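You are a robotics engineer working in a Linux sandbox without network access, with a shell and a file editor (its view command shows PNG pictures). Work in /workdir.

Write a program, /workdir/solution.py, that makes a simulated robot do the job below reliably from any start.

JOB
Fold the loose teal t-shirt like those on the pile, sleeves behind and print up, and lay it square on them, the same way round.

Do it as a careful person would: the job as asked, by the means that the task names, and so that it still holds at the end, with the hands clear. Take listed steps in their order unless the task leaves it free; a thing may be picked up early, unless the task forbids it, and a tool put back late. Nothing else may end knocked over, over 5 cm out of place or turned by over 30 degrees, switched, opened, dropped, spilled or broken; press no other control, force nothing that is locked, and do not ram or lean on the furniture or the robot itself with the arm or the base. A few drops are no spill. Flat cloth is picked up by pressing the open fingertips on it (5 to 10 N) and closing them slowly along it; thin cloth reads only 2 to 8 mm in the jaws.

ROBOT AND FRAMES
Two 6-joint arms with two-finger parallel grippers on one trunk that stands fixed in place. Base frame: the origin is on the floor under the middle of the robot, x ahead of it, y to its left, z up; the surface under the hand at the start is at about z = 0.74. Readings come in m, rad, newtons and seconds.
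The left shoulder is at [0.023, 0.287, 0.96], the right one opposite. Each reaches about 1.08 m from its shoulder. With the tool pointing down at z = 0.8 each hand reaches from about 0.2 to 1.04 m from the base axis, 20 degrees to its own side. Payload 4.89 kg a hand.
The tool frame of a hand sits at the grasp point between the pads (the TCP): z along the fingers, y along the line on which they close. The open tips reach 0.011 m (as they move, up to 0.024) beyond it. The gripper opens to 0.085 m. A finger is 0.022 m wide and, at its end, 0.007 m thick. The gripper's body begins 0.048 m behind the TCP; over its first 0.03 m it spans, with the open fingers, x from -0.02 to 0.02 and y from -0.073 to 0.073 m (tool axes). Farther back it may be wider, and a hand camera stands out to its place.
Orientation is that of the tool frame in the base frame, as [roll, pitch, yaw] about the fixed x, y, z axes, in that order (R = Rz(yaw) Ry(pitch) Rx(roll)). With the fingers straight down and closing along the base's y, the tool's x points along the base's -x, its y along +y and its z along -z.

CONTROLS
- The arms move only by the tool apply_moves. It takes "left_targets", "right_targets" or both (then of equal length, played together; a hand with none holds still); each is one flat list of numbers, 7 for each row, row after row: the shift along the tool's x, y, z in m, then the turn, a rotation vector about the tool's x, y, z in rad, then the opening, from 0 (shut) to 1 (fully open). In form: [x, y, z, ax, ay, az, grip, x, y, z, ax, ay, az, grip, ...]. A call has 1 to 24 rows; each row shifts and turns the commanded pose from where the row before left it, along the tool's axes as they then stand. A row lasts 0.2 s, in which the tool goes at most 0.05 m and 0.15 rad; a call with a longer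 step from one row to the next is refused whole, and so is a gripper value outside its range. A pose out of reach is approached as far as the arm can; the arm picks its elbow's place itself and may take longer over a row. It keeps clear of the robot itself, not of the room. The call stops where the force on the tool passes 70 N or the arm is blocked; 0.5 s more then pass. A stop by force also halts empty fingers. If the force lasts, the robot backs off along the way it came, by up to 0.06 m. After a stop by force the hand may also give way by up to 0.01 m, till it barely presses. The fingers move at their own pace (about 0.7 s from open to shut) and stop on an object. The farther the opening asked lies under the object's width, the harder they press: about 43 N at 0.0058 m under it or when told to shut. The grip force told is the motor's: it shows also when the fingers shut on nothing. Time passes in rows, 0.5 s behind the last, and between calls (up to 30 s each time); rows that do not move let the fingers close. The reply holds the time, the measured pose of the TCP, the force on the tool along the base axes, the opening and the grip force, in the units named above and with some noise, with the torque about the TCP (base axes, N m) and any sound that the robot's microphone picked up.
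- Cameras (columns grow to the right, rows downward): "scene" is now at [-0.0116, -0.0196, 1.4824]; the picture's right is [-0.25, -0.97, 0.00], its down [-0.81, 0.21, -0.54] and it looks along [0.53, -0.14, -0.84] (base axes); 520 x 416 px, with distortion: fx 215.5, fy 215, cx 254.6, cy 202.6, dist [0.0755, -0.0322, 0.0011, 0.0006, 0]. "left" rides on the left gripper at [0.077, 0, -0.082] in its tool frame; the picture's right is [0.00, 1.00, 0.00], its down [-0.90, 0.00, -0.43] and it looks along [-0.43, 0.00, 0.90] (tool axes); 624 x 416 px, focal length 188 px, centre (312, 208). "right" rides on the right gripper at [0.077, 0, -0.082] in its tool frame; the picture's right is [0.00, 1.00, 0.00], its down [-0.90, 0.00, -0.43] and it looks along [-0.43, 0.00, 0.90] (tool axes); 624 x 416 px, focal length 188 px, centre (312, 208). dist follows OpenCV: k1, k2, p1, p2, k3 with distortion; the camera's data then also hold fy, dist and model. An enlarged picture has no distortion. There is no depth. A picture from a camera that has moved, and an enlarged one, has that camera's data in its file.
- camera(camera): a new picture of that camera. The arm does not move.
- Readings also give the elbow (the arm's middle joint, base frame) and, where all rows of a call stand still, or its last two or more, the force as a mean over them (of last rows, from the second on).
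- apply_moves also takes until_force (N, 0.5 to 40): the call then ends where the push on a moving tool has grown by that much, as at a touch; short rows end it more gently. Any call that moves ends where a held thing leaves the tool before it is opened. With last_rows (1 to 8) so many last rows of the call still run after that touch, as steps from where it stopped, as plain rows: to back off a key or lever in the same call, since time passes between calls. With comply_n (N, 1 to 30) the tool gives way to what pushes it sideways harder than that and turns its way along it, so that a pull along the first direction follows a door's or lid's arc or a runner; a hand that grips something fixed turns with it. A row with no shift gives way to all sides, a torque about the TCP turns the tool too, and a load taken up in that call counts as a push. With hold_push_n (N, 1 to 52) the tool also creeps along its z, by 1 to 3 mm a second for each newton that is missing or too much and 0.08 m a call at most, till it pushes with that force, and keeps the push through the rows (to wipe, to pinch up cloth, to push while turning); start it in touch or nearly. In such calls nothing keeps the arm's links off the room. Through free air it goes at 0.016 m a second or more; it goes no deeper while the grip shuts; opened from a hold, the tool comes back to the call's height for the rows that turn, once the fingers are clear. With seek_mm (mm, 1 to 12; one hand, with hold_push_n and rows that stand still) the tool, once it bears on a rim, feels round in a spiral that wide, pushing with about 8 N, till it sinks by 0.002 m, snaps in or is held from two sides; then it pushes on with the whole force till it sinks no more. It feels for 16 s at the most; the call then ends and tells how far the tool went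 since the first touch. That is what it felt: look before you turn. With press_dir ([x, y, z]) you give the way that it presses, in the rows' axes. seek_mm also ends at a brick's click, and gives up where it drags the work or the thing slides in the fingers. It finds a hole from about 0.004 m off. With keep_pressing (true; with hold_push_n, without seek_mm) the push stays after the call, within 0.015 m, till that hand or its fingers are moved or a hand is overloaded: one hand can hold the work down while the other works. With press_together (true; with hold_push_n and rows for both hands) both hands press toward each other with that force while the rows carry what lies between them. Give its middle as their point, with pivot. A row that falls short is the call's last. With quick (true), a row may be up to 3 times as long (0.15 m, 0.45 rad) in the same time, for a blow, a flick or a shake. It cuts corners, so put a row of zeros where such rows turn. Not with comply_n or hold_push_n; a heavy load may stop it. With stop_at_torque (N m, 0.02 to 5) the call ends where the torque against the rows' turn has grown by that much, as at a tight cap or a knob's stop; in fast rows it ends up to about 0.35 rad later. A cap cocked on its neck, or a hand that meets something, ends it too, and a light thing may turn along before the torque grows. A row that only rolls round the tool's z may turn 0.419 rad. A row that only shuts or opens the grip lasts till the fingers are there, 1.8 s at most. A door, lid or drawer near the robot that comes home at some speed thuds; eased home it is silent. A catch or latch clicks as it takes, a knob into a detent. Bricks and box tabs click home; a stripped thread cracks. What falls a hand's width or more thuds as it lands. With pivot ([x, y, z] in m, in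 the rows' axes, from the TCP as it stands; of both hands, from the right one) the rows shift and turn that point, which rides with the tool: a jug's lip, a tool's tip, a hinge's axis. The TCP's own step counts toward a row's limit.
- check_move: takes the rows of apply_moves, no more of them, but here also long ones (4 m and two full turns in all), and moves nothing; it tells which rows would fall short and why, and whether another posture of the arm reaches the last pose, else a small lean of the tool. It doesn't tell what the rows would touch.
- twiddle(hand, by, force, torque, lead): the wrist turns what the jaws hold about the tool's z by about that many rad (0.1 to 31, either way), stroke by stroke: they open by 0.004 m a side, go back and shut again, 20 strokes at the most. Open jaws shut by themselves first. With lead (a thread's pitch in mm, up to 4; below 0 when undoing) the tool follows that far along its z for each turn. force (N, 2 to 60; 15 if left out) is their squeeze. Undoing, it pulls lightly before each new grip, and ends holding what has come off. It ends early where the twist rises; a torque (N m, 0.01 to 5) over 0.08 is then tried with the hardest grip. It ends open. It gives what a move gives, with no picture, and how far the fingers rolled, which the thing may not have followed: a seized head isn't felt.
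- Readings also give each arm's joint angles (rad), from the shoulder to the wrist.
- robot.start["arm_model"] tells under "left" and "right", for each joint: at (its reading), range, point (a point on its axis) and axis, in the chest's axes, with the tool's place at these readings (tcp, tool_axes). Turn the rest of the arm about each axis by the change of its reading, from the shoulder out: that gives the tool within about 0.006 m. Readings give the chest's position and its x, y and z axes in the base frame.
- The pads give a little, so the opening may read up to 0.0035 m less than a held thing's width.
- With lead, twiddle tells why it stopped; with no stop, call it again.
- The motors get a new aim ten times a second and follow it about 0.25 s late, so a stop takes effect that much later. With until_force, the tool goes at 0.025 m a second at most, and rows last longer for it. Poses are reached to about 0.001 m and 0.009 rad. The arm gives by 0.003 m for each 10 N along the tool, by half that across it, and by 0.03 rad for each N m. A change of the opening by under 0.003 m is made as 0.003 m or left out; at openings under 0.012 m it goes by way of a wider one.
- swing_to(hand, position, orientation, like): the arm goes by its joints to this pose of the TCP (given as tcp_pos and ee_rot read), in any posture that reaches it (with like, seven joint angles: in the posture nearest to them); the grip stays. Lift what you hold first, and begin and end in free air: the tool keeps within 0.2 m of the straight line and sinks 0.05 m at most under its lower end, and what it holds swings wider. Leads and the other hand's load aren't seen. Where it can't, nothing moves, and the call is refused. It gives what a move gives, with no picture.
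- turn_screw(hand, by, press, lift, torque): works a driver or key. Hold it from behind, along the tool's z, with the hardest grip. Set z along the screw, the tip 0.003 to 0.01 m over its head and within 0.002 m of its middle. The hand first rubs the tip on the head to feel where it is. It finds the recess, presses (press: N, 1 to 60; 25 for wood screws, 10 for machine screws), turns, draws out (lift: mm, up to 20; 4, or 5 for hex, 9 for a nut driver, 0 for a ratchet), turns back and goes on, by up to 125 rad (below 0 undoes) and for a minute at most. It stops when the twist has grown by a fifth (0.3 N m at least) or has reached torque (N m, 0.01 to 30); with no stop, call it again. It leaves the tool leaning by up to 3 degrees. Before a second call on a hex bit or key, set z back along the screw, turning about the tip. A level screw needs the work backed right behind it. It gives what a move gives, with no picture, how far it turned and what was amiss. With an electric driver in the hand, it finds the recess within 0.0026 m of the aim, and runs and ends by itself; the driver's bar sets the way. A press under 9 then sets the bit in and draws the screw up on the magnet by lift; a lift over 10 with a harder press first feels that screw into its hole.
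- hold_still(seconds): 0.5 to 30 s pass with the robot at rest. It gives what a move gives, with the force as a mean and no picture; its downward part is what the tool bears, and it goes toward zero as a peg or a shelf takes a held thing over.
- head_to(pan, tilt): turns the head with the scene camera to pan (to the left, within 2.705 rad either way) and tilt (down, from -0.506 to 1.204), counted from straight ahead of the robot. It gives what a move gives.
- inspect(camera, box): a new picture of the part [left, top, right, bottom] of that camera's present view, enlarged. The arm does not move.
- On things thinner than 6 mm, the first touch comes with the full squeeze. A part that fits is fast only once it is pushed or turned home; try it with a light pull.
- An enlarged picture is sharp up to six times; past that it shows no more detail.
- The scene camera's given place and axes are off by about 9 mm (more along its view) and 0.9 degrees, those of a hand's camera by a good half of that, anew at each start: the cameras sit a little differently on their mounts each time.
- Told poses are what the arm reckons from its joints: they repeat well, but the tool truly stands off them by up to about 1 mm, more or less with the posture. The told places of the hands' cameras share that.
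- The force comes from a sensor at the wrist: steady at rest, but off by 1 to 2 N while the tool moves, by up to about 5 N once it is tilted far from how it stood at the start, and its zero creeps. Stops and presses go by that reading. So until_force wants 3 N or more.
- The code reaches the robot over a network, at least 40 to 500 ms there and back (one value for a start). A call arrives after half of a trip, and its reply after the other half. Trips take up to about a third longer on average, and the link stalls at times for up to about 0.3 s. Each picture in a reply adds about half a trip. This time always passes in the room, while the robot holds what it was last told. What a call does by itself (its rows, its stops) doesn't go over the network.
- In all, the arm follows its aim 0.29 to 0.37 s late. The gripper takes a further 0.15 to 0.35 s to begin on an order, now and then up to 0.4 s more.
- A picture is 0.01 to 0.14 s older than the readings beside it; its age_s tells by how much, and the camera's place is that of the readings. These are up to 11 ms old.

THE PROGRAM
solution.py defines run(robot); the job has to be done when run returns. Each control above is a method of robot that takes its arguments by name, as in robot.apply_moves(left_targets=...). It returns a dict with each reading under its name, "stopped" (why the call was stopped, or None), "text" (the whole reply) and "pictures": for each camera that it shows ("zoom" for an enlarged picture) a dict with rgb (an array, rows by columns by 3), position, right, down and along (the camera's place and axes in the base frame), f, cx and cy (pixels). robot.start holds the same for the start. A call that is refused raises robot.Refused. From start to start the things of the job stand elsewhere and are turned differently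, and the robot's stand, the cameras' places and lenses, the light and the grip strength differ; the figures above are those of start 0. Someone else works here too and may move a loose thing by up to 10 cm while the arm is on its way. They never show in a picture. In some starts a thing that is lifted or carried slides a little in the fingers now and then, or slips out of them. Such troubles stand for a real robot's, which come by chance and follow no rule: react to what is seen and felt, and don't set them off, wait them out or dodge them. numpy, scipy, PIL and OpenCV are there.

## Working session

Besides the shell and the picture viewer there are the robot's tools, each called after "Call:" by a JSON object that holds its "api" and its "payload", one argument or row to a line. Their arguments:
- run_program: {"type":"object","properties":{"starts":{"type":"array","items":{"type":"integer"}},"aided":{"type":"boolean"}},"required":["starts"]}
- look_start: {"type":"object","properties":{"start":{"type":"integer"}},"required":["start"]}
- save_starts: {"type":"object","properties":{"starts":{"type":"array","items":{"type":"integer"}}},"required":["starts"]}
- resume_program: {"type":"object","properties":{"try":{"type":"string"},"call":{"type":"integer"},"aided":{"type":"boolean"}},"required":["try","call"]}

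Start 0 reads:
time_s: 0.0
left_tcp_pos: [0.541, 0.1471, 0.988]
left_ee_rot: [-3.141, 0.0, 3.141]
left_ft_force: [0.0, 0.0, 0.0]
left_ft_torque: [0.0, 0.0, 0.0]
left_gripper_width: 0.0852
left_gripper_force: 0.0
left_joint angles: [0.271, 0.175, 0.0, 1.785, 1.958, 1.571, 0.271]
left_elbow: [0.1289, 0.3939, 1.379]
right_tcp_pos: [0.5656, -0.4315, 1.0085]
right_ee_rot: [3.142, 0.0, 3.142]
right_ft_force: [0.0, 0.0, 0.0]
right_ft_torque: [0.0, 0.0, 0.0]
right_gripper_width: 0.0852
right_gripper_force: 0.0
right_joint angles: [-0.291, 0.045, 0.0, 1.874, 1.92, 1.571, -0.291]
right_elbow: [0.081, -0.419, 1.385]
chest position: [0.0001, -0.0001, 0.9599]
chest axes: [[1.0, 0.0, 0.0], [0.0, 1.0, 0.0], [0.0, 0.0, 1.0]]
head pan, tilt: [-0.258, 0.995]
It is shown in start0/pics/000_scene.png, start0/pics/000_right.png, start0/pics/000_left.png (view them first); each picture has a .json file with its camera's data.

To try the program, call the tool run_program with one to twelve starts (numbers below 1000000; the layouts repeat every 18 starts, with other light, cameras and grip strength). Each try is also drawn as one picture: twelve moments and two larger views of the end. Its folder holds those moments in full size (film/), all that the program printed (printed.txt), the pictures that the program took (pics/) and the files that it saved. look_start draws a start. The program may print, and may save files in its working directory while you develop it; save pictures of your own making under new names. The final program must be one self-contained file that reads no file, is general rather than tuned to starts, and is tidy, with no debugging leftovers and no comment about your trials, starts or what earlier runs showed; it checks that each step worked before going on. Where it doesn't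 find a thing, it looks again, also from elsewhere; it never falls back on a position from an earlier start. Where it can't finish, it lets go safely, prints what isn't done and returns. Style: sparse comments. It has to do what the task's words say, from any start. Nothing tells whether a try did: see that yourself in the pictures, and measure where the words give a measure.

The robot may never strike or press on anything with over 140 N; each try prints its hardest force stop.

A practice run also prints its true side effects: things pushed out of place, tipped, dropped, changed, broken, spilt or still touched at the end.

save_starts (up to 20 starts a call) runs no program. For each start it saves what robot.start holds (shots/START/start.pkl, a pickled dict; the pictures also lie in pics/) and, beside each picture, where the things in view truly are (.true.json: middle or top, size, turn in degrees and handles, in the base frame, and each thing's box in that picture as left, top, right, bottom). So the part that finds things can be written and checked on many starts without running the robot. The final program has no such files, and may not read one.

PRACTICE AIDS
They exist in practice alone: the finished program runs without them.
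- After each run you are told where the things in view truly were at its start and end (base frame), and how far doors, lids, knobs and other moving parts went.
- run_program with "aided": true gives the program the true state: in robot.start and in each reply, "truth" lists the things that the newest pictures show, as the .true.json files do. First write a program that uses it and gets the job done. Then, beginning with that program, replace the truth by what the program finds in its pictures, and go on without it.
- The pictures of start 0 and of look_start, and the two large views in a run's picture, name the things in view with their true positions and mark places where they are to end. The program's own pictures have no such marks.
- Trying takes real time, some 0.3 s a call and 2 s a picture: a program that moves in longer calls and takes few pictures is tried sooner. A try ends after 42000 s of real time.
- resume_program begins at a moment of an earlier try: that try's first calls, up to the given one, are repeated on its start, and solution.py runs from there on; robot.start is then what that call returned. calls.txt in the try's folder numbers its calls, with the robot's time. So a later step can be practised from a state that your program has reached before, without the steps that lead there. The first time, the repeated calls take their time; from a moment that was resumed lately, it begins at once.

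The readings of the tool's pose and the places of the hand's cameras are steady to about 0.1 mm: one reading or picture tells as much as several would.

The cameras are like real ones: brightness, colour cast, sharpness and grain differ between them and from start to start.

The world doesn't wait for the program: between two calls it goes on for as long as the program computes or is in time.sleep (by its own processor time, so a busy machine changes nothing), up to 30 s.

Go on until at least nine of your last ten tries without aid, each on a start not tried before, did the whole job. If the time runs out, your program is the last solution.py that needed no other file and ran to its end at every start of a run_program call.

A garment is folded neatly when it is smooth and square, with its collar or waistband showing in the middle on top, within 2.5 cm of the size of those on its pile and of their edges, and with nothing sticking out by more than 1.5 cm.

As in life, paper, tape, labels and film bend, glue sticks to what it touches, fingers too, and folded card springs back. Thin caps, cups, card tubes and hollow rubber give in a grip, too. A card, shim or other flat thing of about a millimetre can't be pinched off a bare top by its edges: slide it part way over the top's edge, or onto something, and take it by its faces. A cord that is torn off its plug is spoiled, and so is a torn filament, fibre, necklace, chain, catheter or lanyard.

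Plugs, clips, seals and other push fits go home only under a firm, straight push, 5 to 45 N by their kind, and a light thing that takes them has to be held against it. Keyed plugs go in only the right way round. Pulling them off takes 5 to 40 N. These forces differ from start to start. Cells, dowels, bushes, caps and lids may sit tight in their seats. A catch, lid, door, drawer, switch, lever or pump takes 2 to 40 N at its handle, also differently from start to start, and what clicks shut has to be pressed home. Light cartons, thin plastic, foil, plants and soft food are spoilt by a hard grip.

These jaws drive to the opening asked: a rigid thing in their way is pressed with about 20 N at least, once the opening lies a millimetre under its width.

```bash
cd /workdir; ls -laR . | head -50; for f in start0/pics/*.json; do echo $f; cat $f; echo; done; nproc; free -g; python3 -c "import cv2, scipy, numpy; print(cv2.__version__, scipy.__version__, numpy.__version__)"
```

```text
.:
total 16
drwxr-xr-x  4 agent agent 4096 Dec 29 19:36 .
drwxr-xr-x 22 root  root  4096 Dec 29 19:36 ..
drwxr-xr-x  2 agent agent 4096 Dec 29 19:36 pics
drwxr-xr-x  3 agent agent 4096 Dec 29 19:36 start0

./pics:
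total 8
drwxr-xr-x 2 agent agent 4096 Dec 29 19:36 .
drwxr-xr-x 4 agent agent 4096 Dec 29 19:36 ..

./start0:
total 12
drwxr-xr-x 3 agent agent 4096 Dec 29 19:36 .
drwxr-xr-x 4 agent agent 4096 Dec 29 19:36 ..
drwxr-xr-x 2 agent agent 4096 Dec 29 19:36 pics

./start0/pics:
total 948
drwxr-xr-x 2 agent agent   4096 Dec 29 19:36 .
drwxr-xr-x 3 agent agent   4096 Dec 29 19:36 ..
-rw-r--r-- 1 agent agent    194 Jan  1  1970 000_left.json
-rw-r--r-- 1 agent agent 314324 Jan  1  1970 000_left.png
-rw-r--r-- 1 agent agent    192 Jan  1  1970 000_right.json
-rw-r--r-- 1 agent agent 316820 Jan  1  1970 000_right.png
-rw-r--r-- 1 agent agent    278 Jan  1  1970 000_scene.json
-rw-r--r-- 1 agent agent 315251 Jan  1  1970 000_scene.png
start0/pics/000_left.json
{"position": [0.4643, 0.148, 1.0706], "right": [-0.0005, 1.0, -0.0009], "down": [0.9024, 0.0009, 0.431], "along": [0.431, -0.0005, -0.9024], "f": 187.5, "cx": 312.0, "cy": 208.0, "age_s": 0.017}
start0/pics/000_right.json
{"position": [0.4883, -0.4314, 1.0911], "right": [-0.0011, 1.0, -0.0005], "down": [0.9024, 0.0012, 0.431], "along": [0.431, 0.0, -0.9024], "f": 187.5, "cx": 312.0, "cy": 208.0, "age_s": 0.045}
start0/pics/000_scene.json
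{"position": [-0.0116, -0.0196, 1.4824], "right": [-0.2547, -0.967, 0.0], "down": [-0.8112, 0.2136, -0.5444], "along": [0.5264, -0.1386, -0.8388], "f": 215.5, "cx": 254.6, "cy": 202.6, "fy": 215.0, "dist": [0.0755, -0.0322, 0.0011, 0.0006, 0], "model": "radial", "age_s": 0.023}
2
               total        used        free      shared  buff/cache   available
Mem:               3           0           3           0           0           3
Swap:              0           0           0
4.12.0 1.16.1 2.3.5
```

View /workdir/start0/pics/000_scene.png

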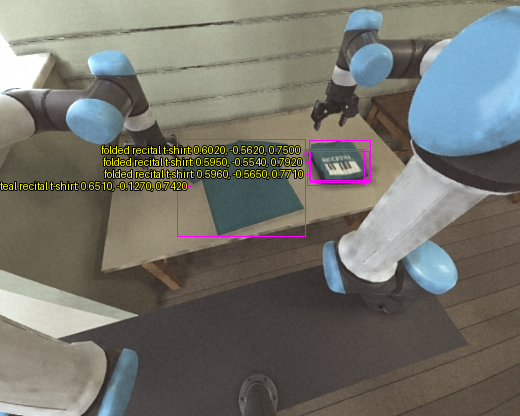

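View /workdir/start0/pics/000_right.png

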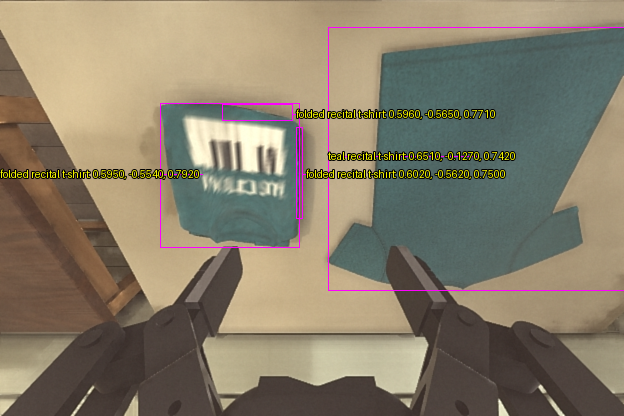

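View /workdir/start0/pics/000_left.png

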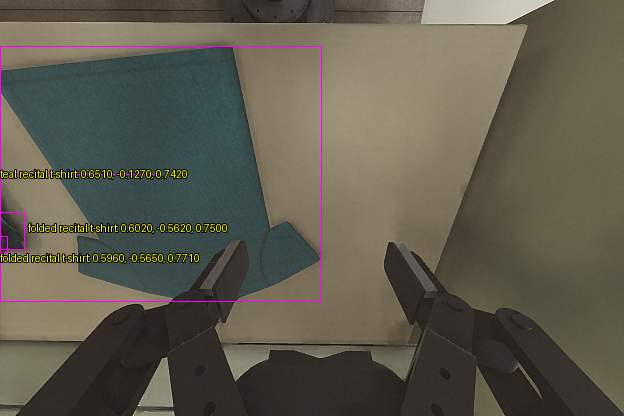

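Call:
{"api": "save_starts", "payload": {
  "starts": [0,1,2,3,4,5,6,7,8,9,10,11,12,13,14,15,16,17]
}}

```text
shots/0: start.pkl, pics/000_scene.true.json, pics/000_right.true.json, pics/000_left.true.json
shots/1: start.pkl, pics/000_scene.true.json, pics/000_right.true.json, pics/000_left.true.json
shots/2: start.pkl, pics/000_scene.true.json, pics/000_right.true.json, pics/000_left.true.json
shots/3: start.pkl, pics/000_scene.true.json, pics/000_right.true.json, pics/000_left.true.json
shots/4: start.pkl, pics/000_scene.true.json, pics/000_right.true.json, pics/000_left.true.json
shots/5: start.pkl, pics/000_scene.true.json, pics/000_right.true.json, pics/000_left.true.json
shots/6: start.pkl, pics/000_scene.true.json, pics/000_right.true.json, pics/000_left.true.json
shots/7: start.pkl, pics/000_scene.true.json, pics/000_right.true.json, pics/000_left.true.json
shots/8: start.pkl, pics/000_scene.true.json, pics/000_right.true.json, pics/000_left.true.json
shots/9: start.pkl, pics/000_scene.true.json, pics/000_right.true.json, pics/000_left.true.json
shots/10: start.pkl, pics/000_scene.true.json, pics/000_right.true.json, pics/000_left.true.json
shots/11: start.pkl, pics/000_scene.true.json, pics/000_right.true.json, pics/000_left.true.json
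shots/12: start.pkl, pics/000_scene.true.json, pics/000_right.true.json, pics/000_left.true.json
shots/13: start.pkl, pics/000_scene.true.json, pics/000_right.true.json, pics/000_left.true.json
shots/14: start.pkl, pics/000_scene.true.json, pics/000_right.true.json, pics/000_left.true.json
shots/15: start.pkl, pics/000_scene.true.json, pics/000_right.true.json, pics/000_left.true.json
shots/16: start.pkl, pics/000_scene.true.json, pics/000_right.true.json, pics/000_left.true.json
shots/17: start.pkl, pics/000_scene.true.json, pics/000_right.true.json, pics/000_left.true.json
```

Call:
{"api": "look_start", "payload": {
  "start": 1
}}

```text
time_s: 0.0
left_tcp_pos: [0.5525, 0.2612, 1.0722]
left_ee_rot: [-3.141, 0.0, 3.141]
left_ft_force: [0.0, 0.0, 0.0]
left_ft_torque: [0.0, 0.0, 0.0]
left_gripper_width: 0.0853
left_gripper_force: 0.0
left_joint angles: [0.049, 0.033, 0.0, 1.717, 1.752, 1.571, 0.049]
left_elbow: [0.0738, 0.412, 1.385]
right_tcp_pos: [0.6876, -0.2527, 1.0026]
right_ee_rot: [3.141, 0.0, -3.141]
right_ft_force: [0.0, 0.0, 0.0]
right_ft_torque: [0.0, 0.0, 0.0]
right_gripper_width: 0.0853
right_gripper_force: 0.0
right_joint angles: [0.052, 0.384, 0.0, 1.47, 1.854, 1.571, 0.052]
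right_elbow: [0.2191, -0.4049, 1.354]
chest position: [-0.0002, -0.0001, 0.9599]
chest axes: [[1.0, 0.0, 0.0], [0.0, 1.0, 0.0], [0.0, 0.0, 1.0]]
head pan, tilt: [0.033, 0.96]
pictures: runs/002_start1/pics/000_scene.png, runs/002_start1/pics/000_right.png, runs/002_start1/pics/000_left.png
```

```bash
cd /workdir; ls shots/0 shots/0/pics; cat shots/0/pics/000_scene.true.json; echo; python3 -c "
import pickle
d=pickle.load(open('shots/0/start.pkl','rb'))
for k,v in d.items():
    if k=='pictures':
        for c,p in v.items(): print(c,{a:(b if a!='rgb' else b.shape) for a,b in p.items()})
    else: print(k,v)
"
python3 - <<'E'
import json
for s in range(18):
    t=json.load(open(f'/workdir/shots/{s}/pics/000_scene.true.json'))
    print(s)
    for x in (t if isinstance(t,list) else t.get('things',t)): print('   ',x)
E
```

```text
shots/0:
pics
start.pkl

shots/0/pics:
000_left.json
000_left.png
000_left.true.json
000_right.json
000_right.png
000_right.true.json
000_scene.json
000_scene.png
000_scene.true.json
{"time_s": 0.0, "things": [{"name": "teal recital t-shirt", "centre": [0.651, -0.127, 0.742], "corners": [[0.376, 0.032, 0.743], [0.408, -0.332, 0.742], [0.801, -0.39, 0.743], [0.753, 0.157, 0.743]], "top_z": 0.747, "own_corners": [[0.408, -0.332, 0.742], [0.376, 0.032, 0.743], [0.753, 0.157, 0.743], [0.801, -0.39, 0.743]], "lies_open": 1.0, "neck": [0.874, -0.108, 0.742], "box": [177, 139, 305, 236]}, {"name": "folded recital t-shirt", "centre": [0.595, -0.554, 0.792], "size": [0.215, 0.244, 0.021], "yaw": -96.0, "tilt": 0, "foot_top_z": [0.781, 0.802], "box": [309, 140, 370, 180]}, {"name": "folded recital t-shirt", "centre": [0.596, -0.565, 0.771], "size": [0.215, 0.244, 0.021], "yaw": -95.0, "tilt": 0, "foot_top_z": [0.759, 0.783], "box": [310, 151, 369, 182]},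 {"name": "folded recital t-shirt", "centre": [0.602, -0.562, 0.75], "size": [0.215, 0.244, 0.021], "yaw": -98.0, "tilt": 0, "foot_top_z": [0.738, 0.762], "box": [307, 149, 364, 185]}]}
stopped None
text time_s: 0.0
left_tcp_pos: [0.541, 0.1471, 0.988]
left_ee_rot: [-3.141, 0.0, 3.141]
left_ft_force: [0.0, 0.0, 0.0]
left_ft_torque: [0.0, 0.0, 0.0]
left_gripper_width: 0.0852
left_gripper_force: 0.0
left_joint angles: [0.271, 0.175, 0.0, 1.785, 1.958, 1.571, 0.271]
left_elbow: [0.1289, 0.3939, 1.379]
right_tcp_pos: [0.5656, -0.4315, 1.0085]
right_ee_rot: [3.142, 0.0, 3.142]
right_ft_force: [0.0, 0.0, 0.0]
right_ft_torque: [0.0, 0.0, 0.0]
right_gripper_width: 0.0852
right_gripper_force: 0.0
right_joint angles: [-0.291, 0.045, 0.0, 1.874, 1.92, 1.571, -0.291]
right_elbow: [0.081, -0.419, 1.385]
chest position: [0.0001, -0.0001, 0.9599]
chest axes: [[1.0, 0.0, 0.0], [0.0, 1.0, 0.0], [0.0, 0.0, 1.0]]
head pan, tilt: [-0.258, 0.995]
time_s 0.0
left_tcp_pos [0.541, 0.1471, 0.988]
left_ee_rot [-3.141, 0.0, 3.141]
left_ft_force [0.0, 0.0, 0.0]
left_ft_torque [0.0, 0.0, 0.0]
left_gripper_width 0.0852
left_gripper_force 0.0
left_joint angles [0.271, 0.175, 0.0, 1.785, 1.958, 1.571, 0.271]
left_elbow [0.1289, 0.3939, 1.379]
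right_tcp_pos [0.5656, -0.4315, 1.0085]
right_ee_rot [3.142, 0.0, 3.142]
right_ft_force [0.0, 0.0, 0.0]
right_ft_torque [0.0, 0.0, 0.0]
right_gripper_width 0.0852
right_gripper_force 0.0
right_joint angles [-0.291, 0.045, 0.0, 1.874, 1.92, 1.571, -0.291]
right_elbow [0.081, -0.419, 1.385]
chest position [0.0001, -0.0001, 0.9599]
chest axes [[1.0, 0.0, 0.0], [0.0, 1.0, 0.0], [0.0, 0.0, 1.0]]
head pan, tilt [-0.258, 0.995]
scene {'position': array([-0.0116, -0.0196,  1.4824]), 'right': array([-0.2547, -0.967 ,  0.    ]), 'down': array([-0.8112,  0.2136, -0.5444]), 'along': array([ 0.5264, -0.1386, -0.8388]), 'f': 215.5, 'cx': 254.6, 'cy': 202.6, 'fy': 215.0, 'dist': array([ 0.0755, -0.0322,  0.0011,  0.0006,  0.    ]), 'model': 'radial', 'age_s': 0.023, 'rgb': (416, 520, 3)}
right {'position': array([ 0.4883, -0.4314,  1.0911]), 'right': array([-1.1e-03,  1.0e+00, -5.0e-04]), 'down': array([0.9024, 0.0012, 0.431 ]), 'along': array([ 0.431 ,  0.    , -0.9024]), 'f': 187.5, 'cx': 312.0, 'cy': 208.0, 'age_s': 0.045, 'rgb': (416, 624, 3)}
left {'position': array([0.4643, 0.148 , 1.0706]), 'right': array([-5.e-04,  1.e+00, -9.e-04]), 'down': array([9.024e-01, 9.000e-04, 4.310e-01]), 'along': array([ 4.310e-01, -5.000e-04, -9.024e-01]), 'f': 187.5, 'cx': 312.0, 'cy': 208.0, 'age_s': 0.017, 'rgb': (416, 624, 3)}
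arm_model {'left': {'at': [0.27105, 0.17401, 0.0, 1.78512, 1.95913, 1.57062, 0.27088], 'range': [[-2.96706, 2.96706], [-1.65806, 1.95477], [0.0, 0.0], [0.03491, 2.86234], [-1.15192, 4.76475], [-2.96706, 2.96706], [-3.05433, 3.05433]], 'point': [[0.06, 0.42, 0.0], [0.0231, 0.287, 0.0], [0.0231, 0.287, 0.0], [0.1291, 0.3935, 0.4186], [0.4786, 0.2964, 0.2701], [0.4446, 0.1741, 0.2701], [0.541, 0.1473, 0.1701]], 'axis': [[0.0, 0.0, -1.0], [0.2677, 0.9635, 0.0], [0.0, 0.0, 0.0], [0.2677, 0.9635, 0.0], [-0.2677, -0.9635, 0.0], [0.9635, -0.2677, -0.0001], [0.0002, 0.0002, 1.0]], 'slides': [False, False, False, False, False, False, False], 'tcp': [0.5409, 0.1473, 0.0281], 'tool_axes': [[-1.0, 0.0001, 0.0002], [0.0001, 1.0, -0.0002], [-0.0002, -0.0002, -1.0]]}, 'right': {'at': [-0.29095, 0.04555, 0.0, 1.87413, 1.91969, 1.57062, -0.29182], 'range': [[-2.96706, 2.96706], [-1.65806, 1.95477], [0.0, 0.0], [0.03491, 2.86234], [-1.15192, 4.76475], [-2.96706, 2.96706], [-3.05433, 3.05433]], 'point': [[0.06, -0.42, 0.0], [0.0996, -0.2878, 0.0], [0.0996, -0.2878, 0.0], [0.0806, -0.4189, 0.4246], [0.4334, -0.5246, 0.2905], [0.4699, -0.4029, 0.2905], [0.5657, -0.4316, 0.1905]], 'axis': [[0.0, 0.0, 1.0], [0.2869, 0.9579, 0.0], [0.0, 0.0, 0.0], [0.2869, 0.9579, 0.0], [-0.2869, -0.9579, 0.0], [-0.9579, 0.2869, 0.0], [0.0001, 0.0002, -1.0]], 'slides': [False, False, False, False, False, False, False], 'tcp': [0.5657, -0.4315, 0.0485], 'tool_axes': [[-1.0, -0.0007, -0.0001], [-0.0007, 1.0, 0.0002], [0.0001, 0.0002, -1.0]]}}
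0
    {'name': 'teal recital t-shirt', 'centre': [0.651, -0.127, 0.742], 'corners': [[0.376, 0.032, 0.743], [0.408, -0.332, 0.742], [0.801, -0.39, 0.743], [0.753, 0.157, 0.743]], 'top_z': 0.747, 'own_corners': [[0.408, -0.332, 0.742], [0.376, 0.032, 0.743], [0.753, 0.157, 0.743], [0.801, -0.39, 0.743]], 'lies_open': 1.0, 'neck': [0.874, -0.108, 0.742], 'box': [177, 139, 305, 236]}
    {'name': 'folded recital t-shirt', 'centre': [0.595, -0.554, 0.792], 'size': [0.215, 0.244, 0.021], 'yaw': -96.0, 'tilt': 0, 'foot_top_z': [0.781, 0.802], 'box': [309, 140, 370, 180]}
    {'name': 'folded recital t-shirt', 'centre': [0.596, -0.565, 0.771], 'size': [0.215, 0.244, 0.021], 'yaw': -95.0, 'tilt': 0, 'foot_top_z': [0.759, 0.783], 'box': [310, 151, 369, 182]}
    {'name': 'folded recital t-shirt', 'centre': [0.602, -0.562, 0.75], 'size': [0.215, 0.244, 0.021], 'yaw': -98.0, 'tilt': 0, 'foot_top_z': [0.738, 0.762], 'box': [307, 149, 364, 185]}
1
    {'name': 'teal recital t-shirt', 'centre': [0.57, 0.039, 0.742], 'corners': [[0.292, -0.113, 0.742], [0.665, -0.248, 0.743], [0.727, 0.298, 0.743], [0.332, 0.249, 0.743]], 'top_z': 0.747, 'own_corners': [[0.292, -0.113, 0.742], [0.332, 0.249, 0.743], [0.727, 0.298, 0.743], [0.665, -0.248, 0.743]], 'lies_open': 1.0, 'neck': [0.792, 0.014, 0.742], 'box': [179, 140, 327, 261]}
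    {'name': 'folded recital t-shirt', 'centre': [0.504, -0.472, 0.792], 'size': [0.215, 0.244, 0.021], 'yaw': -107.0, 'tilt': 0, 'foot_top_z': [0.781, 0.802], 'box': [373, 166, 443, 232]}
    {'name': 'folded recital t-shirt', 'centre': [0.504, -0.484, 0.771], 'size': [0.215, 0.244, 0.021], 'yaw': -105.0, 'tilt': 0, 'foot_top_z': [0.759, 0.783], 'box': [372, 175, 440, 235]}
    {'name': 'folded recital t-shirt', 'centre': [0.511, -0.478, 0.75], 'size': [0.215, 0.244, 0.021], 'yaw': -108.0, 'tilt': 0, 'foot_top_z': [0.738, 0.762], 'box': [368, 176, 431, 237]}
2
    {'name': 'teal recital t-shirt', 'centre': [0.591, 0.088, 0.742], 'corners': [[0.314, 0.244, 0.743], [0.351, -0.119, 0.742], [0.744, -0.173, 0.743], [0.69, 0.374, 0.743]], 'top_z': 0.747, 'own_corners': [[0.351, -0.119, 0.742], [0.314, 0.244, 0.743], [0.69, 0.374, 0.743], [0.744, -0.173, 0.743]], 'lies_open': 1.0, 'neck': [0.814, 0.11, 0.742], 'box': [205, 147, 328, 247]}
    {'name': 'folded recital t-shirt', 'centre': [0.487, -0.368, 0.792], 'size': [0.215, 0.244, 0.021], 'yaw': -115.0, 'tilt': 0, 'foot_top_z': [0.781, 0.802], 'box': [349, 188, 425, 258]}
    {'name': 'folded recital t-shirt', 'centre': [0.486, -0.375, 0.771], 'size': [0.215, 0.244, 0.021], 'yaw': -114.0, 'tilt': 0, 'foot_top_z': [0.759, 0.783], 'box': [348, 229, 414, 262]}
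    {'name': 'folded recital t-shirt', 'centre': [0.494, -0.369, 0.75], 'size': [0.215, 0.244, 0.021], 'yaw': -116.0, 'tilt': 0, 'foot_top_z': [0.738, 0.762], 'box': [344, 197, 398, 261]}
3
    {'name': 'teal recital t-shirt', 'centre': [0.518, -0.027, 0.742], 'corners': [[0.252, 0.146, 0.743], [0.266, -0.219, 0.742], [0.655, -0.296, 0.743], [0.634, 0.252, 0.743]], 'top_z': 0.747, 'own_corners': [[0.266, -0.219, 0.742], [0.252, 0.146, 0.743], [0.634, 0.252, 0.743], [0.655, -0.296, 0.743]], 'lies_open': 1.0, 'neck': [0.742, -0.018, 0.742], 'box': [158, 146, 298, 265]}
    {'name': 'folded recital t-shirt', 'centre': [0.389, -0.459, 0.792], 'size': [0.215, 0.244, 0.021], 'yaw': -91.0, 'tilt': 0, 'foot_top_z': [0.781, 0.802], 'box': [322, 170, 399, 227]}
    {'name': 'folded recital t-shirt', 'centre': [0.392, -0.465, 0.771], 'size': [0.215, 0.244, 0.021], 'yaw': -90.0, 'tilt': 0, 'foot_top_z': [0.759, 0.783], 'box': [322, 185, 398, 231]}
    {'name': 'folded recital t-shirt', 'centre': [0.396, -0.461, 0.75], 'size': [0.215, 0.244, 0.021], 'yaw': -92.0, 'tilt': 0, 'foot_top_z': [0.738, 0.762], 'box': [318, 181, 390, 231]}
4
    {'name': 'teal recital t-shirt', 'centre': [0.599, 0.026, 0.742], 'corners': [[0.339, 0.208, 0.743], [0.34, -0.157, 0.742], [0.726, -0.248, 0.743], [0.725, 0.301, 0.743]], 'top_z': 0.747, 'own_corners': [[0.34, -0.157, 0.742], [0.339, 0.208, 0.743], [0.725, 0.301, 0.743], [0.726, -0.248, 0.743]], 'lies_open': 1.0, 'neck': [0.823, 0.026, 0.742], 'box': [202, 161, 319, 256]}
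    {'name': 'folded recital t-shirt', 'centre': [0.519, -0.468, 0.792], 'size': [0.215, 0.244, 0.021], 'yaw': -93.0, 'tilt': 0, 'foot_top_z': [0.781, 0.802], 'box': [351, 191, 419, 244]}
    {'name': 'folded recital t-shirt', 'centre': [0.521, -0.476, 0.771], 'size': [0.215, 0.244, 0.021], 'yaw': -92.0, 'tilt': 0, 'foot_top_z': [0.759, 0.783], 'box': [351, 198, 418, 247]}
    {'name': 'folded recital t-shirt', 'centre': [0.527, -0.472, 0.75], 'size': [0.215, 0.244, 0.021], 'yaw': -94.0, 'tilt': 0, 'foot_top_z': [0.738, 0.762], 'box': [348, 197, 411, 248]}
5
    {'name': 'teal recital t-shirt', 'centre': [0.606, -0.091, 0.742], 'corners': [[0.327, 0.06, 0.743], [0.369, -0.302, 0.742], [0.764, -0.349, 0.743], [0.7, 0.196, 0.743]], 'top_z': 0.747, 'own_corners': [[0.369, -0.302, 0.742], [0.327, 0.06, 0.743], [0.7, 0.196, 0.743], [0.764, -0.349, 0.743]], 'lies_open': 1.0, 'neck': [0.828, -0.065, 0.742], 'box': [166, 151, 299, 254]}
    {'name': 'folded recital t-shirt', 'centre': [0.464, -0.593, 0.792], 'size': [0.215, 0.244, 0.021], 'yaw': -80.0, 'tilt': 0, 'foot_top_z': [0.781, 0.802], 'box': [326, 163, 378, 212]}
    {'name': 'folded recital t-shirt', 'centre': [0.471, -0.593, 0.771], 'size': [0.215, 0.244, 0.021], 'yaw': -79.0, 'tilt': 0, 'foot_top_z': [0.759, 0.783], 'box': [325, 176, 359, 214]}
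    {'name': 'folded recital t-shirt', 'centre': [0.475, -0.586, 0.75], 'size': [0.215, 0.244, 0.021], 'yaw': -82.0, 'tilt': 0, 'foot_top_z': [0.738, 0.762], 'box': [322, 177, 357, 217]}
6
    {'name': 'teal recital t-shirt', 'centre': [0.549, 0.077, 0.742], 'corners': [[0.283, -0.097, 0.742], [0.667, -0.202, 0.743], [0.685, 0.347, 0.743], [0.296, 0.268, 0.743]], 'top_z': 0.747, 'own_corners': [[0.283, -0.097, 0.742], [0.296, 0.268, 0.743], [0.685, 0.347, 0.743], [0.667, -0.202, 0.743]], 'lies_open': 1.0, 'neck': [0.773, 0.069, 0.742], 'box': [200, 149, 334, 260]}
    {'name': 'folded recital t-shirt', 'centre': [0.482, -0.454, 0.792], 'size': [0.215, 0.244, 0.021], 'yaw': -120.0, 'tilt': 0, 'foot_top_z': [0.781, 0.802], 'box': [372, 188, 453, 260]}
    {'name': 'folded recital t-shirt', 'centre': [0.48, -0.457, 0.771], 'size': [0.215, 0.244, 0.021], 'yaw': -119.0, 'tilt': 0, 'foot_top_z': [0.759, 0.783], 'box': [372, 227, 440, 264]}
    {'name': 'folded recital t-shirt', 'centre': [0.488, -0.455, 0.75], 'size': [0.215, 0.244, 0.021], 'yaw': -122.0, 'tilt': 0, 'foot_top_z': [0.738, 0.762], 'box': [367, 197, 423, 263]}
7
    {'name': 'teal recital t-shirt', 'centre': [0.627, -0.046, 0.742], 'corners': [[0.353, -0.206, 0.742], [0.73, -0.33, 0.743], [0.776, 0.217, 0.743], [0.383, 0.158, 0.743]], 'top_z': 0.747, 'own_corners': [[0.353, -0.206, 0.742], [0.383, 0.158, 0.743], [0.776, 0.217, 0.743], [0.73, -0.33, 0.743]], 'lies_open': 1.0, 'neck': [0.85, -0.064, 0.742], 'box': [197, 160, 317, 254]}
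    {'name': 'folded recital t-shirt', 'centre': [0.493, -0.503, 0.792], 'size': [0.215, 0.244, 0.021], 'yaw': -67.0, 'tilt': 0, 'foot_top_z': [0.781, 0.802], 'box': [339, 185, 422, 242]}
    {'name': 'folded recital t-shirt', 'centre': [0.499, -0.509, 0.771], 'size': [0.215, 0.244, 0.021], 'yaw': -66.0, 'tilt': 0, 'foot_top_z': [0.759, 0.783], 'box': [339, 200, 419, 245]}
    {'name': 'folded recital t-shirt', 'centre': [0.502, -0.5, 0.75], 'size': [0.215, 0.244, 0.021], 'yaw': -69.0, 'tilt': 0, 'foot_top_z': [0.738, 0.762], 'box': [336, 202, 398, 246]}
8
    {'name': 'teal recital t-shirt', 'centre': [0.584, 0.118, 0.742], 'corners': [[0.282, 0.215, 0.743], [0.39, -0.133, 0.742], [0.786, -0.107, 0.743], [0.624, 0.418, 0.743]], 'top_z': 0.747, 'own_corners': [[0.39, -0.133, 0.742], [0.282, 0.215, 0.743], [0.624, 0.418, 0.743], [0.786, -0.107, 0.743]], 'lies_open': 1.0, 'neck': [0.797, 0.184, 0.742], 'box': [196, 146, 320, 246]}
    {'name': 'folded recital t-shirt', 'centre': [0.488, -0.333, 0.792], 'size': [0.215, 0.244, 0.021], 'yaw': -92.0, 'tilt': 0, 'foot_top_z': [0.781, 0.802], 'box': [350, 189, 416, 253]}
    {'name': 'folded recital t-shirt', 'centre': [0.49, -0.341, 0.771], 'size': [0.215, 0.244, 0.021], 'yaw': -91.0, 'tilt': 0, 'foot_top_z': [0.759, 0.783], 'box': [349, 199, 416, 257]}
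    {'name': 'folded recital t-shirt', 'centre': [0.496, -0.337, 0.75], 'size': [0.215, 0.244, 0.021], 'yaw': -94.0, 'tilt': 0, 'foot_top_z': [0.738, 0.762], 'box': [347, 199, 408, 257]}
9
    {'name': 'teal recital t-shirt', 'centre': [0.577, 0.083, 0.742], 'corners': [[0.305, -0.08, 0.742], [0.684, -0.199, 0.743], [0.723, 0.348, 0.743], [0.331, 0.284, 0.743]], 'top_z': 0.747, 'own_corners': [[0.305, -0.08, 0.742], [0.331, 0.284, 0.743], [0.723, 0.348, 0.743], [0.684, -0.199, 0.743]], 'lies_open': 1.0, 'neck': [0.8, 0.067, 0.742], 'box': [211, 147, 338, 249]}
    {'name': 'folded recital t-shirt', 'centre': [0.486, -0.416, 0.792], 'size': [0.215, 0.244, 0.021], 'yaw': -108.0, 'tilt': 0, 'foot_top_z': [0.781, 0.802], 'box': [367, 189, 438, 256]}
    {'name': 'folded recital t-shirt', 'centre': [0.486, -0.427, 0.771], 'size': [0.215, 0.244, 0.021], 'yaw': -107.0, 'tilt': 0, 'foot_top_z': [0.759, 0.783], 'box': [367, 196, 426, 259]}
    {'name': 'folded recital t-shirt', 'centre': [0.493, -0.421, 0.75], 'size': [0.215, 0.244, 0.021], 'yaw': -110.0, 'tilt': 0, 'foot_top_z': [0.738, 0.762], 'box': [363, 196, 418, 258]}
10
    {'name': 'teal recital t-shirt', 'centre': [0.521, 0.0, 0.742], 'corners': [[0.244, -0.154, 0.742], [0.619, -0.286, 0.743], [0.676, 0.26, 0.743], [0.282, 0.209, 0.743]], 'top_z': 0.747, 'own_corners': [[0.244, -0.154, 0.742], [0.282, 0.209, 0.743], [0.676, 0.26, 0.743], [0.619, -0.286, 0.743]], 'lies_open': 1.0, 'neck': [0.744, -0.023, 0.742], 'box': [197, 150, 329, 262]}
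    {'name': 'folded recital t-shirt', 'centre': [0.414, -0.474, 0.792], 'size': [0.215, 0.244, 0.021], 'yaw': -86.0, 'tilt': 0, 'foot_top_z': [0.781, 0.802], 'box': [357, 188, 431, 249]}
    {'name': 'folded recital t-shirt', 'centre': [0.42, -0.476, 0.771], 'size': [0.215, 0.244, 0.021], 'yaw': -85.0, 'tilt': 0, 'foot_top_z': [0.759, 0.783], 'box': [356, 193, 410, 251]}
    {'name': 'folded recital t-shirt', 'centre': [0.426, -0.472, 0.75], 'size': [0.215, 0.244, 0.021], 'yaw': -88.0, 'tilt': 0, 'foot_top_z': [0.738, 0.762], 'box': [353, 194, 408, 252]}
11
    {'name': 'teal recital t-shirt', 'centre': [0.548, 0.122, 0.742], 'corners': [[0.242, 0.205, 0.743], [0.366, -0.138, 0.742], [0.761, -0.093, 0.743], [0.574, 0.423, 0.743]], 'top_z': 0.747, 'own_corners': [[0.366, -0.138, 0.742], [0.242, 0.205, 0.743], [0.574, 0.423, 0.743], [0.761, -0.093, 0.743]], 'lies_open': 1.0, 'neck': [0.759, 0.198, 0.742], 'box': [216, 152, 338, 248]}
    {'name': 'folded recital t-shirt', 'centre': [0.423, -0.293, 0.792], 'size': [0.215, 0.244, 0.021], 'yaw': -73.0, 'tilt': 0, 'foot_top_z': [0.781, 0.802], 'box': [349, 212, 430, 280]}
    {'name': 'folded recital t-shirt', 'centre': [0.43, -0.295, 0.771], 'size': [0.215, 0.244, 0.021], 'yaw': -72.0, 'tilt': 0, 'foot_top_z': [0.759, 0.783], 'box': [348, 217, 429, 281]}
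    {'name': 'folded recital t-shirt', 'centre': [0.433, -0.285, 0.75], 'size': [0.215, 0.244, 0.021], 'yaw': -75.0, 'tilt': 0, 'foot_top_z': [0.738, 0.762], 'box': [345, 217, 394, 281]}
12
    {'name': 'teal recital t-shirt', 'centre': [0.583, -0.043, 0.742], 'corners': [[0.316, 0.128, 0.743], [0.332, -0.236, 0.742], [0.722, -0.311, 0.743], [0.698, 0.237, 0.743]], 'top_z': 0.747, 'own_corners': [[0.332, -0.236, 0.742], [0.316, 0.128, 0.743], [0.698, 0.237, 0.743], [0.722, -0.311, 0.743]], 'lies_open': 1.0, 'neck': [0.807, -0.033, 0.742], 'box': [188, 145, 317, 250]}
    {'name': 'folded recital t-shirt', 'centre': [0.51, -0.444, 0.792], 'size': [0.215, 0.244, 0.021], 'yaw': -69.0, 'tilt': 0, 'foot_top_z': [0.781, 0.802], 'box': [325, 160, 406, 216]}
    {'name': 'folded recital t-shirt', 'centre': [0.516, -0.449, 0.771], 'size': [0.215, 0.244, 0.021], 'yaw': -68.0, 'tilt': 0, 'foot_top_z': [0.759, 0.783], 'box': [325, 176, 404, 218]}
    {'name': 'folded recital t-shirt', 'centre': [0.52, -0.439, 0.75], 'size': [0.215, 0.244, 0.021], 'yaw': -71.0, 'tilt': 0, 'foot_top_z': [0.738, 0.762], 'box': [322, 178, 386, 221]}
13
    {'name': 'teal recital t-shirt', 'centre': [0.601, -0.009, 0.742], 'corners': [[0.323, 0.143, 0.742], [0.363, -0.219, 0.742], [0.758, -0.267, 0.743], [0.696, 0.278, 0.743]], 'top_z': 0.747, 'own_corners': [[0.363, -0.219, 0.742], [0.323, 0.143, 0.742], [0.696, 0.278, 0.743], [0.758, -0.267, 0.743]], 'lies_open': 1.0, 'neck': [0.824, 0.016, 0.742], 'box': [172, 156, 299, 259]}
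    {'name': 'folded recital t-shirt', 'centre': [0.471, -0.506, 0.792], 'size': [0.215, 0.244, 0.021], 'yaw': -91.0, 'tilt': 0, 'foot_top_z': [0.781, 0.802], 'box': [336, 182, 408, 232]}
    {'name': 'folded recital t-shirt', 'centre': [0.474, -0.513, 0.771], 'size': [0.215, 0.244, 0.021], 'yaw': -90.0, 'tilt': 0, 'foot_top_z': [0.759, 0.783], 'box': [336, 192, 407, 236]}
    {'name': 'folded recital t-shirt', 'centre': [0.479, -0.509, 0.75], 'size': [0.215, 0.244, 0.021], 'yaw': -93.0, 'tilt': 0, 'foot_top_z': [0.738, 0.762], 'box': [333, 190, 401, 237]}
14
    {'name': 'teal recital t-shirt', 'centre': [0.508, 0.022, 0.742], 'corners': [[0.253, 0.21, 0.743], [0.244, -0.154, 0.742], [0.628, -0.255, 0.743], [0.641, 0.293, 0.743]], 'top_z': 0.747, 'own_corners': [[0.244, -0.154, 0.742], [0.253, 0.21, 0.743], [0.641, 0.293, 0.743], [0.628, -0.255, 0.743]], 'lies_open': 1.0, 'neck': [0.732, 0.017, 0.742], 'box': [178, 147, 326, 270]}
    {'name': 'folded recital t-shirt', 'centre': [0.467, -0.484, 0.792], 'size': [0.215, 0.244, 0.021], 'yaw': -118.0, 'tilt': 0, 'foot_top_z': [0.781, 0.802], 'box': [368, 168, 445, 239]}
    {'name': 'folded recital t-shirt', 'centre': [0.466, -0.487, 0.771], 'size': [0.215, 0.244, 0.021], 'yaw': -117.0, 'tilt': 0, 'foot_top_z': [0.759, 0.783], 'box': [368, 177, 436, 243]}
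    {'name': 'folded recital t-shirt', 'centre': [0.473, -0.485, 0.75], 'size': [0.215, 0.244, 0.021], 'yaw': -120.0, 'tilt': 0, 'foot_top_z': [0.738, 0.762], 'box': [363, 177, 423, 244]}
15
    {'name': 'teal recital t-shirt', 'centre': [0.642, -0.079, 0.742], 'corners': [[0.365, 0.076, 0.743], [0.402, -0.287, 0.742], [0.796, -0.339, 0.743], [0.74, 0.207, 0.743]], 'top_z': 0.747, 'own_corners': [[0.402, -0.287, 0.742], [0.365, 0.076, 0.743], [0.74, 0.207, 0.743], [0.796, -0.339, 0.743]], 'lies_open': 1.0, 'neck': [0.865, -0.056, 0.742], 'box': [163, 149, 303, 258]}
    {'name': 'folded recital t-shirt', 'centre': [0.524, -0.447, 0.792], 'size': [0.215, 0.244, 0.021], 'yaw': -97.0, 'tilt': 0, 'foot_top_z': [0.781, 0.802], 'box': [302, 164, 369, 212]}
    {'name': 'folded recital t-shirt', 'centre': [0.526, -0.458, 0.771], 'size': [0.215, 0.244, 0.021], 'yaw': -96.0, 'tilt': 0, 'foot_top_z': [0.759, 0.783], 'box': [302, 176, 369, 215]}
    {'name': 'folded recital t-shirt', 'centre': [0.532, -0.455, 0.75], 'size': [0.215, 0.244, 0.021], 'yaw': -98.0, 'tilt': 0, 'foot_top_z': [0.738, 0.762], 'box': [300, 177, 363, 217]}
16
    {'name': 'teal recital t-shirt', 'centre': [0.624, -0.004, 0.742], 'corners': [[0.351, 0.158, 0.743], [0.379, -0.206, 0.742], [0.772, -0.268, 0.743], [0.729, 0.279, 0.743]], 'top_z': 0.747, 'own_corners': [[0.379, -0.206, 0.742], [0.351, 0.158, 0.743], [0.729, 0.279, 0.743], [0.772, -0.268, 0.743]], 'lies_open': 1.0, 'neck': [0.847, 0.013, 0.742], 'box': [213, 150, 337, 248]}
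    {'name': 'folded recital t-shirt', 'centre': [0.455, -0.432, 0.792], 'size': [0.215, 0.244, 0.021], 'yaw': -109.0, 'tilt': 0, 'foot_top_z': [0.781, 0.802], 'box': [360, 199, 431, 270]}
    {'name': 'folded recital t-shirt', 'centre': [0.454, -0.443, 0.771], 'size': [0.215, 0.244, 0.021], 'yaw': -108.0, 'tilt': 0, 'foot_top_z': [0.759, 0.783], 'box': [360, 209, 424, 273]}
    {'name': 'folded recital t-shirt', 'centre': [0.462, -0.437, 0.75], 'size': [0.215, 0.244, 0.021], 'yaw': -111.0, 'tilt': 0, 'foot_top_z': [0.738, 0.762], 'box': [355, 208, 416, 273]}
17
    {'name': 'teal recital t-shirt', 'centre': [0.554, 0.126, 0.742], 'corners': [[0.266, 0.26, 0.742], [0.33, -0.1, 0.742], [0.727, -0.122, 0.743], [0.631, 0.418, 0.743]], 'top_z': 0.747, 'own_corners': [[0.33, -0.1, 0.742], [0.266, 0.26, 0.742], [0.631, 0.418, 0.743], [0.727, -0.122, 0.743]], 'lies_open': 1.0, 'neck': [0.774, 0.165, 0.742], 'box': [214, 148, 341, 254]}
    {'name': 'folded recital t-shirt', 'centre': [0.536, -0.353, 0.792], 'size': [0.215, 0.244, 0.021], 'yaw': -84.0, 'tilt': 0, 'foot_top_z': [0.781, 0.802], 'box': [371, 189, 444, 253]}
    {'name': 'folded recital t-shirt', 'centre': [0.543, -0.354, 0.771], 'size': [0.215, 0.244, 0.021], 'yaw': -83.0, 'tilt': 0, 'foot_top_z': [0.759, 0.783], 'box': [370, 198, 442, 255]}
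    {'name': 'folded recital t-shirt', 'centre': [0.548, -0.349, 0.75], 'size': [0.215, 0.244, 0.021], 'yaw': -85.0, 'tilt': 0, 'foot_top_z': [0.738, 0.762], 'box': [367, 194, 433, 256]}
```

```bash
cd /workdir; mkdir -p v; python3 - <<'E'
from PIL import Image
for k in range(2):
    im=Image.new('RGB',(520*3,416*3))
    for i in range(9):
        im.paste(Image.open(f'shots/{k*9+i}/pics/000_scene.png'),(i%3*520,i//3*416))
    im.save(f'v/scenes{k}.png')
E
```

```text
(no output)
```

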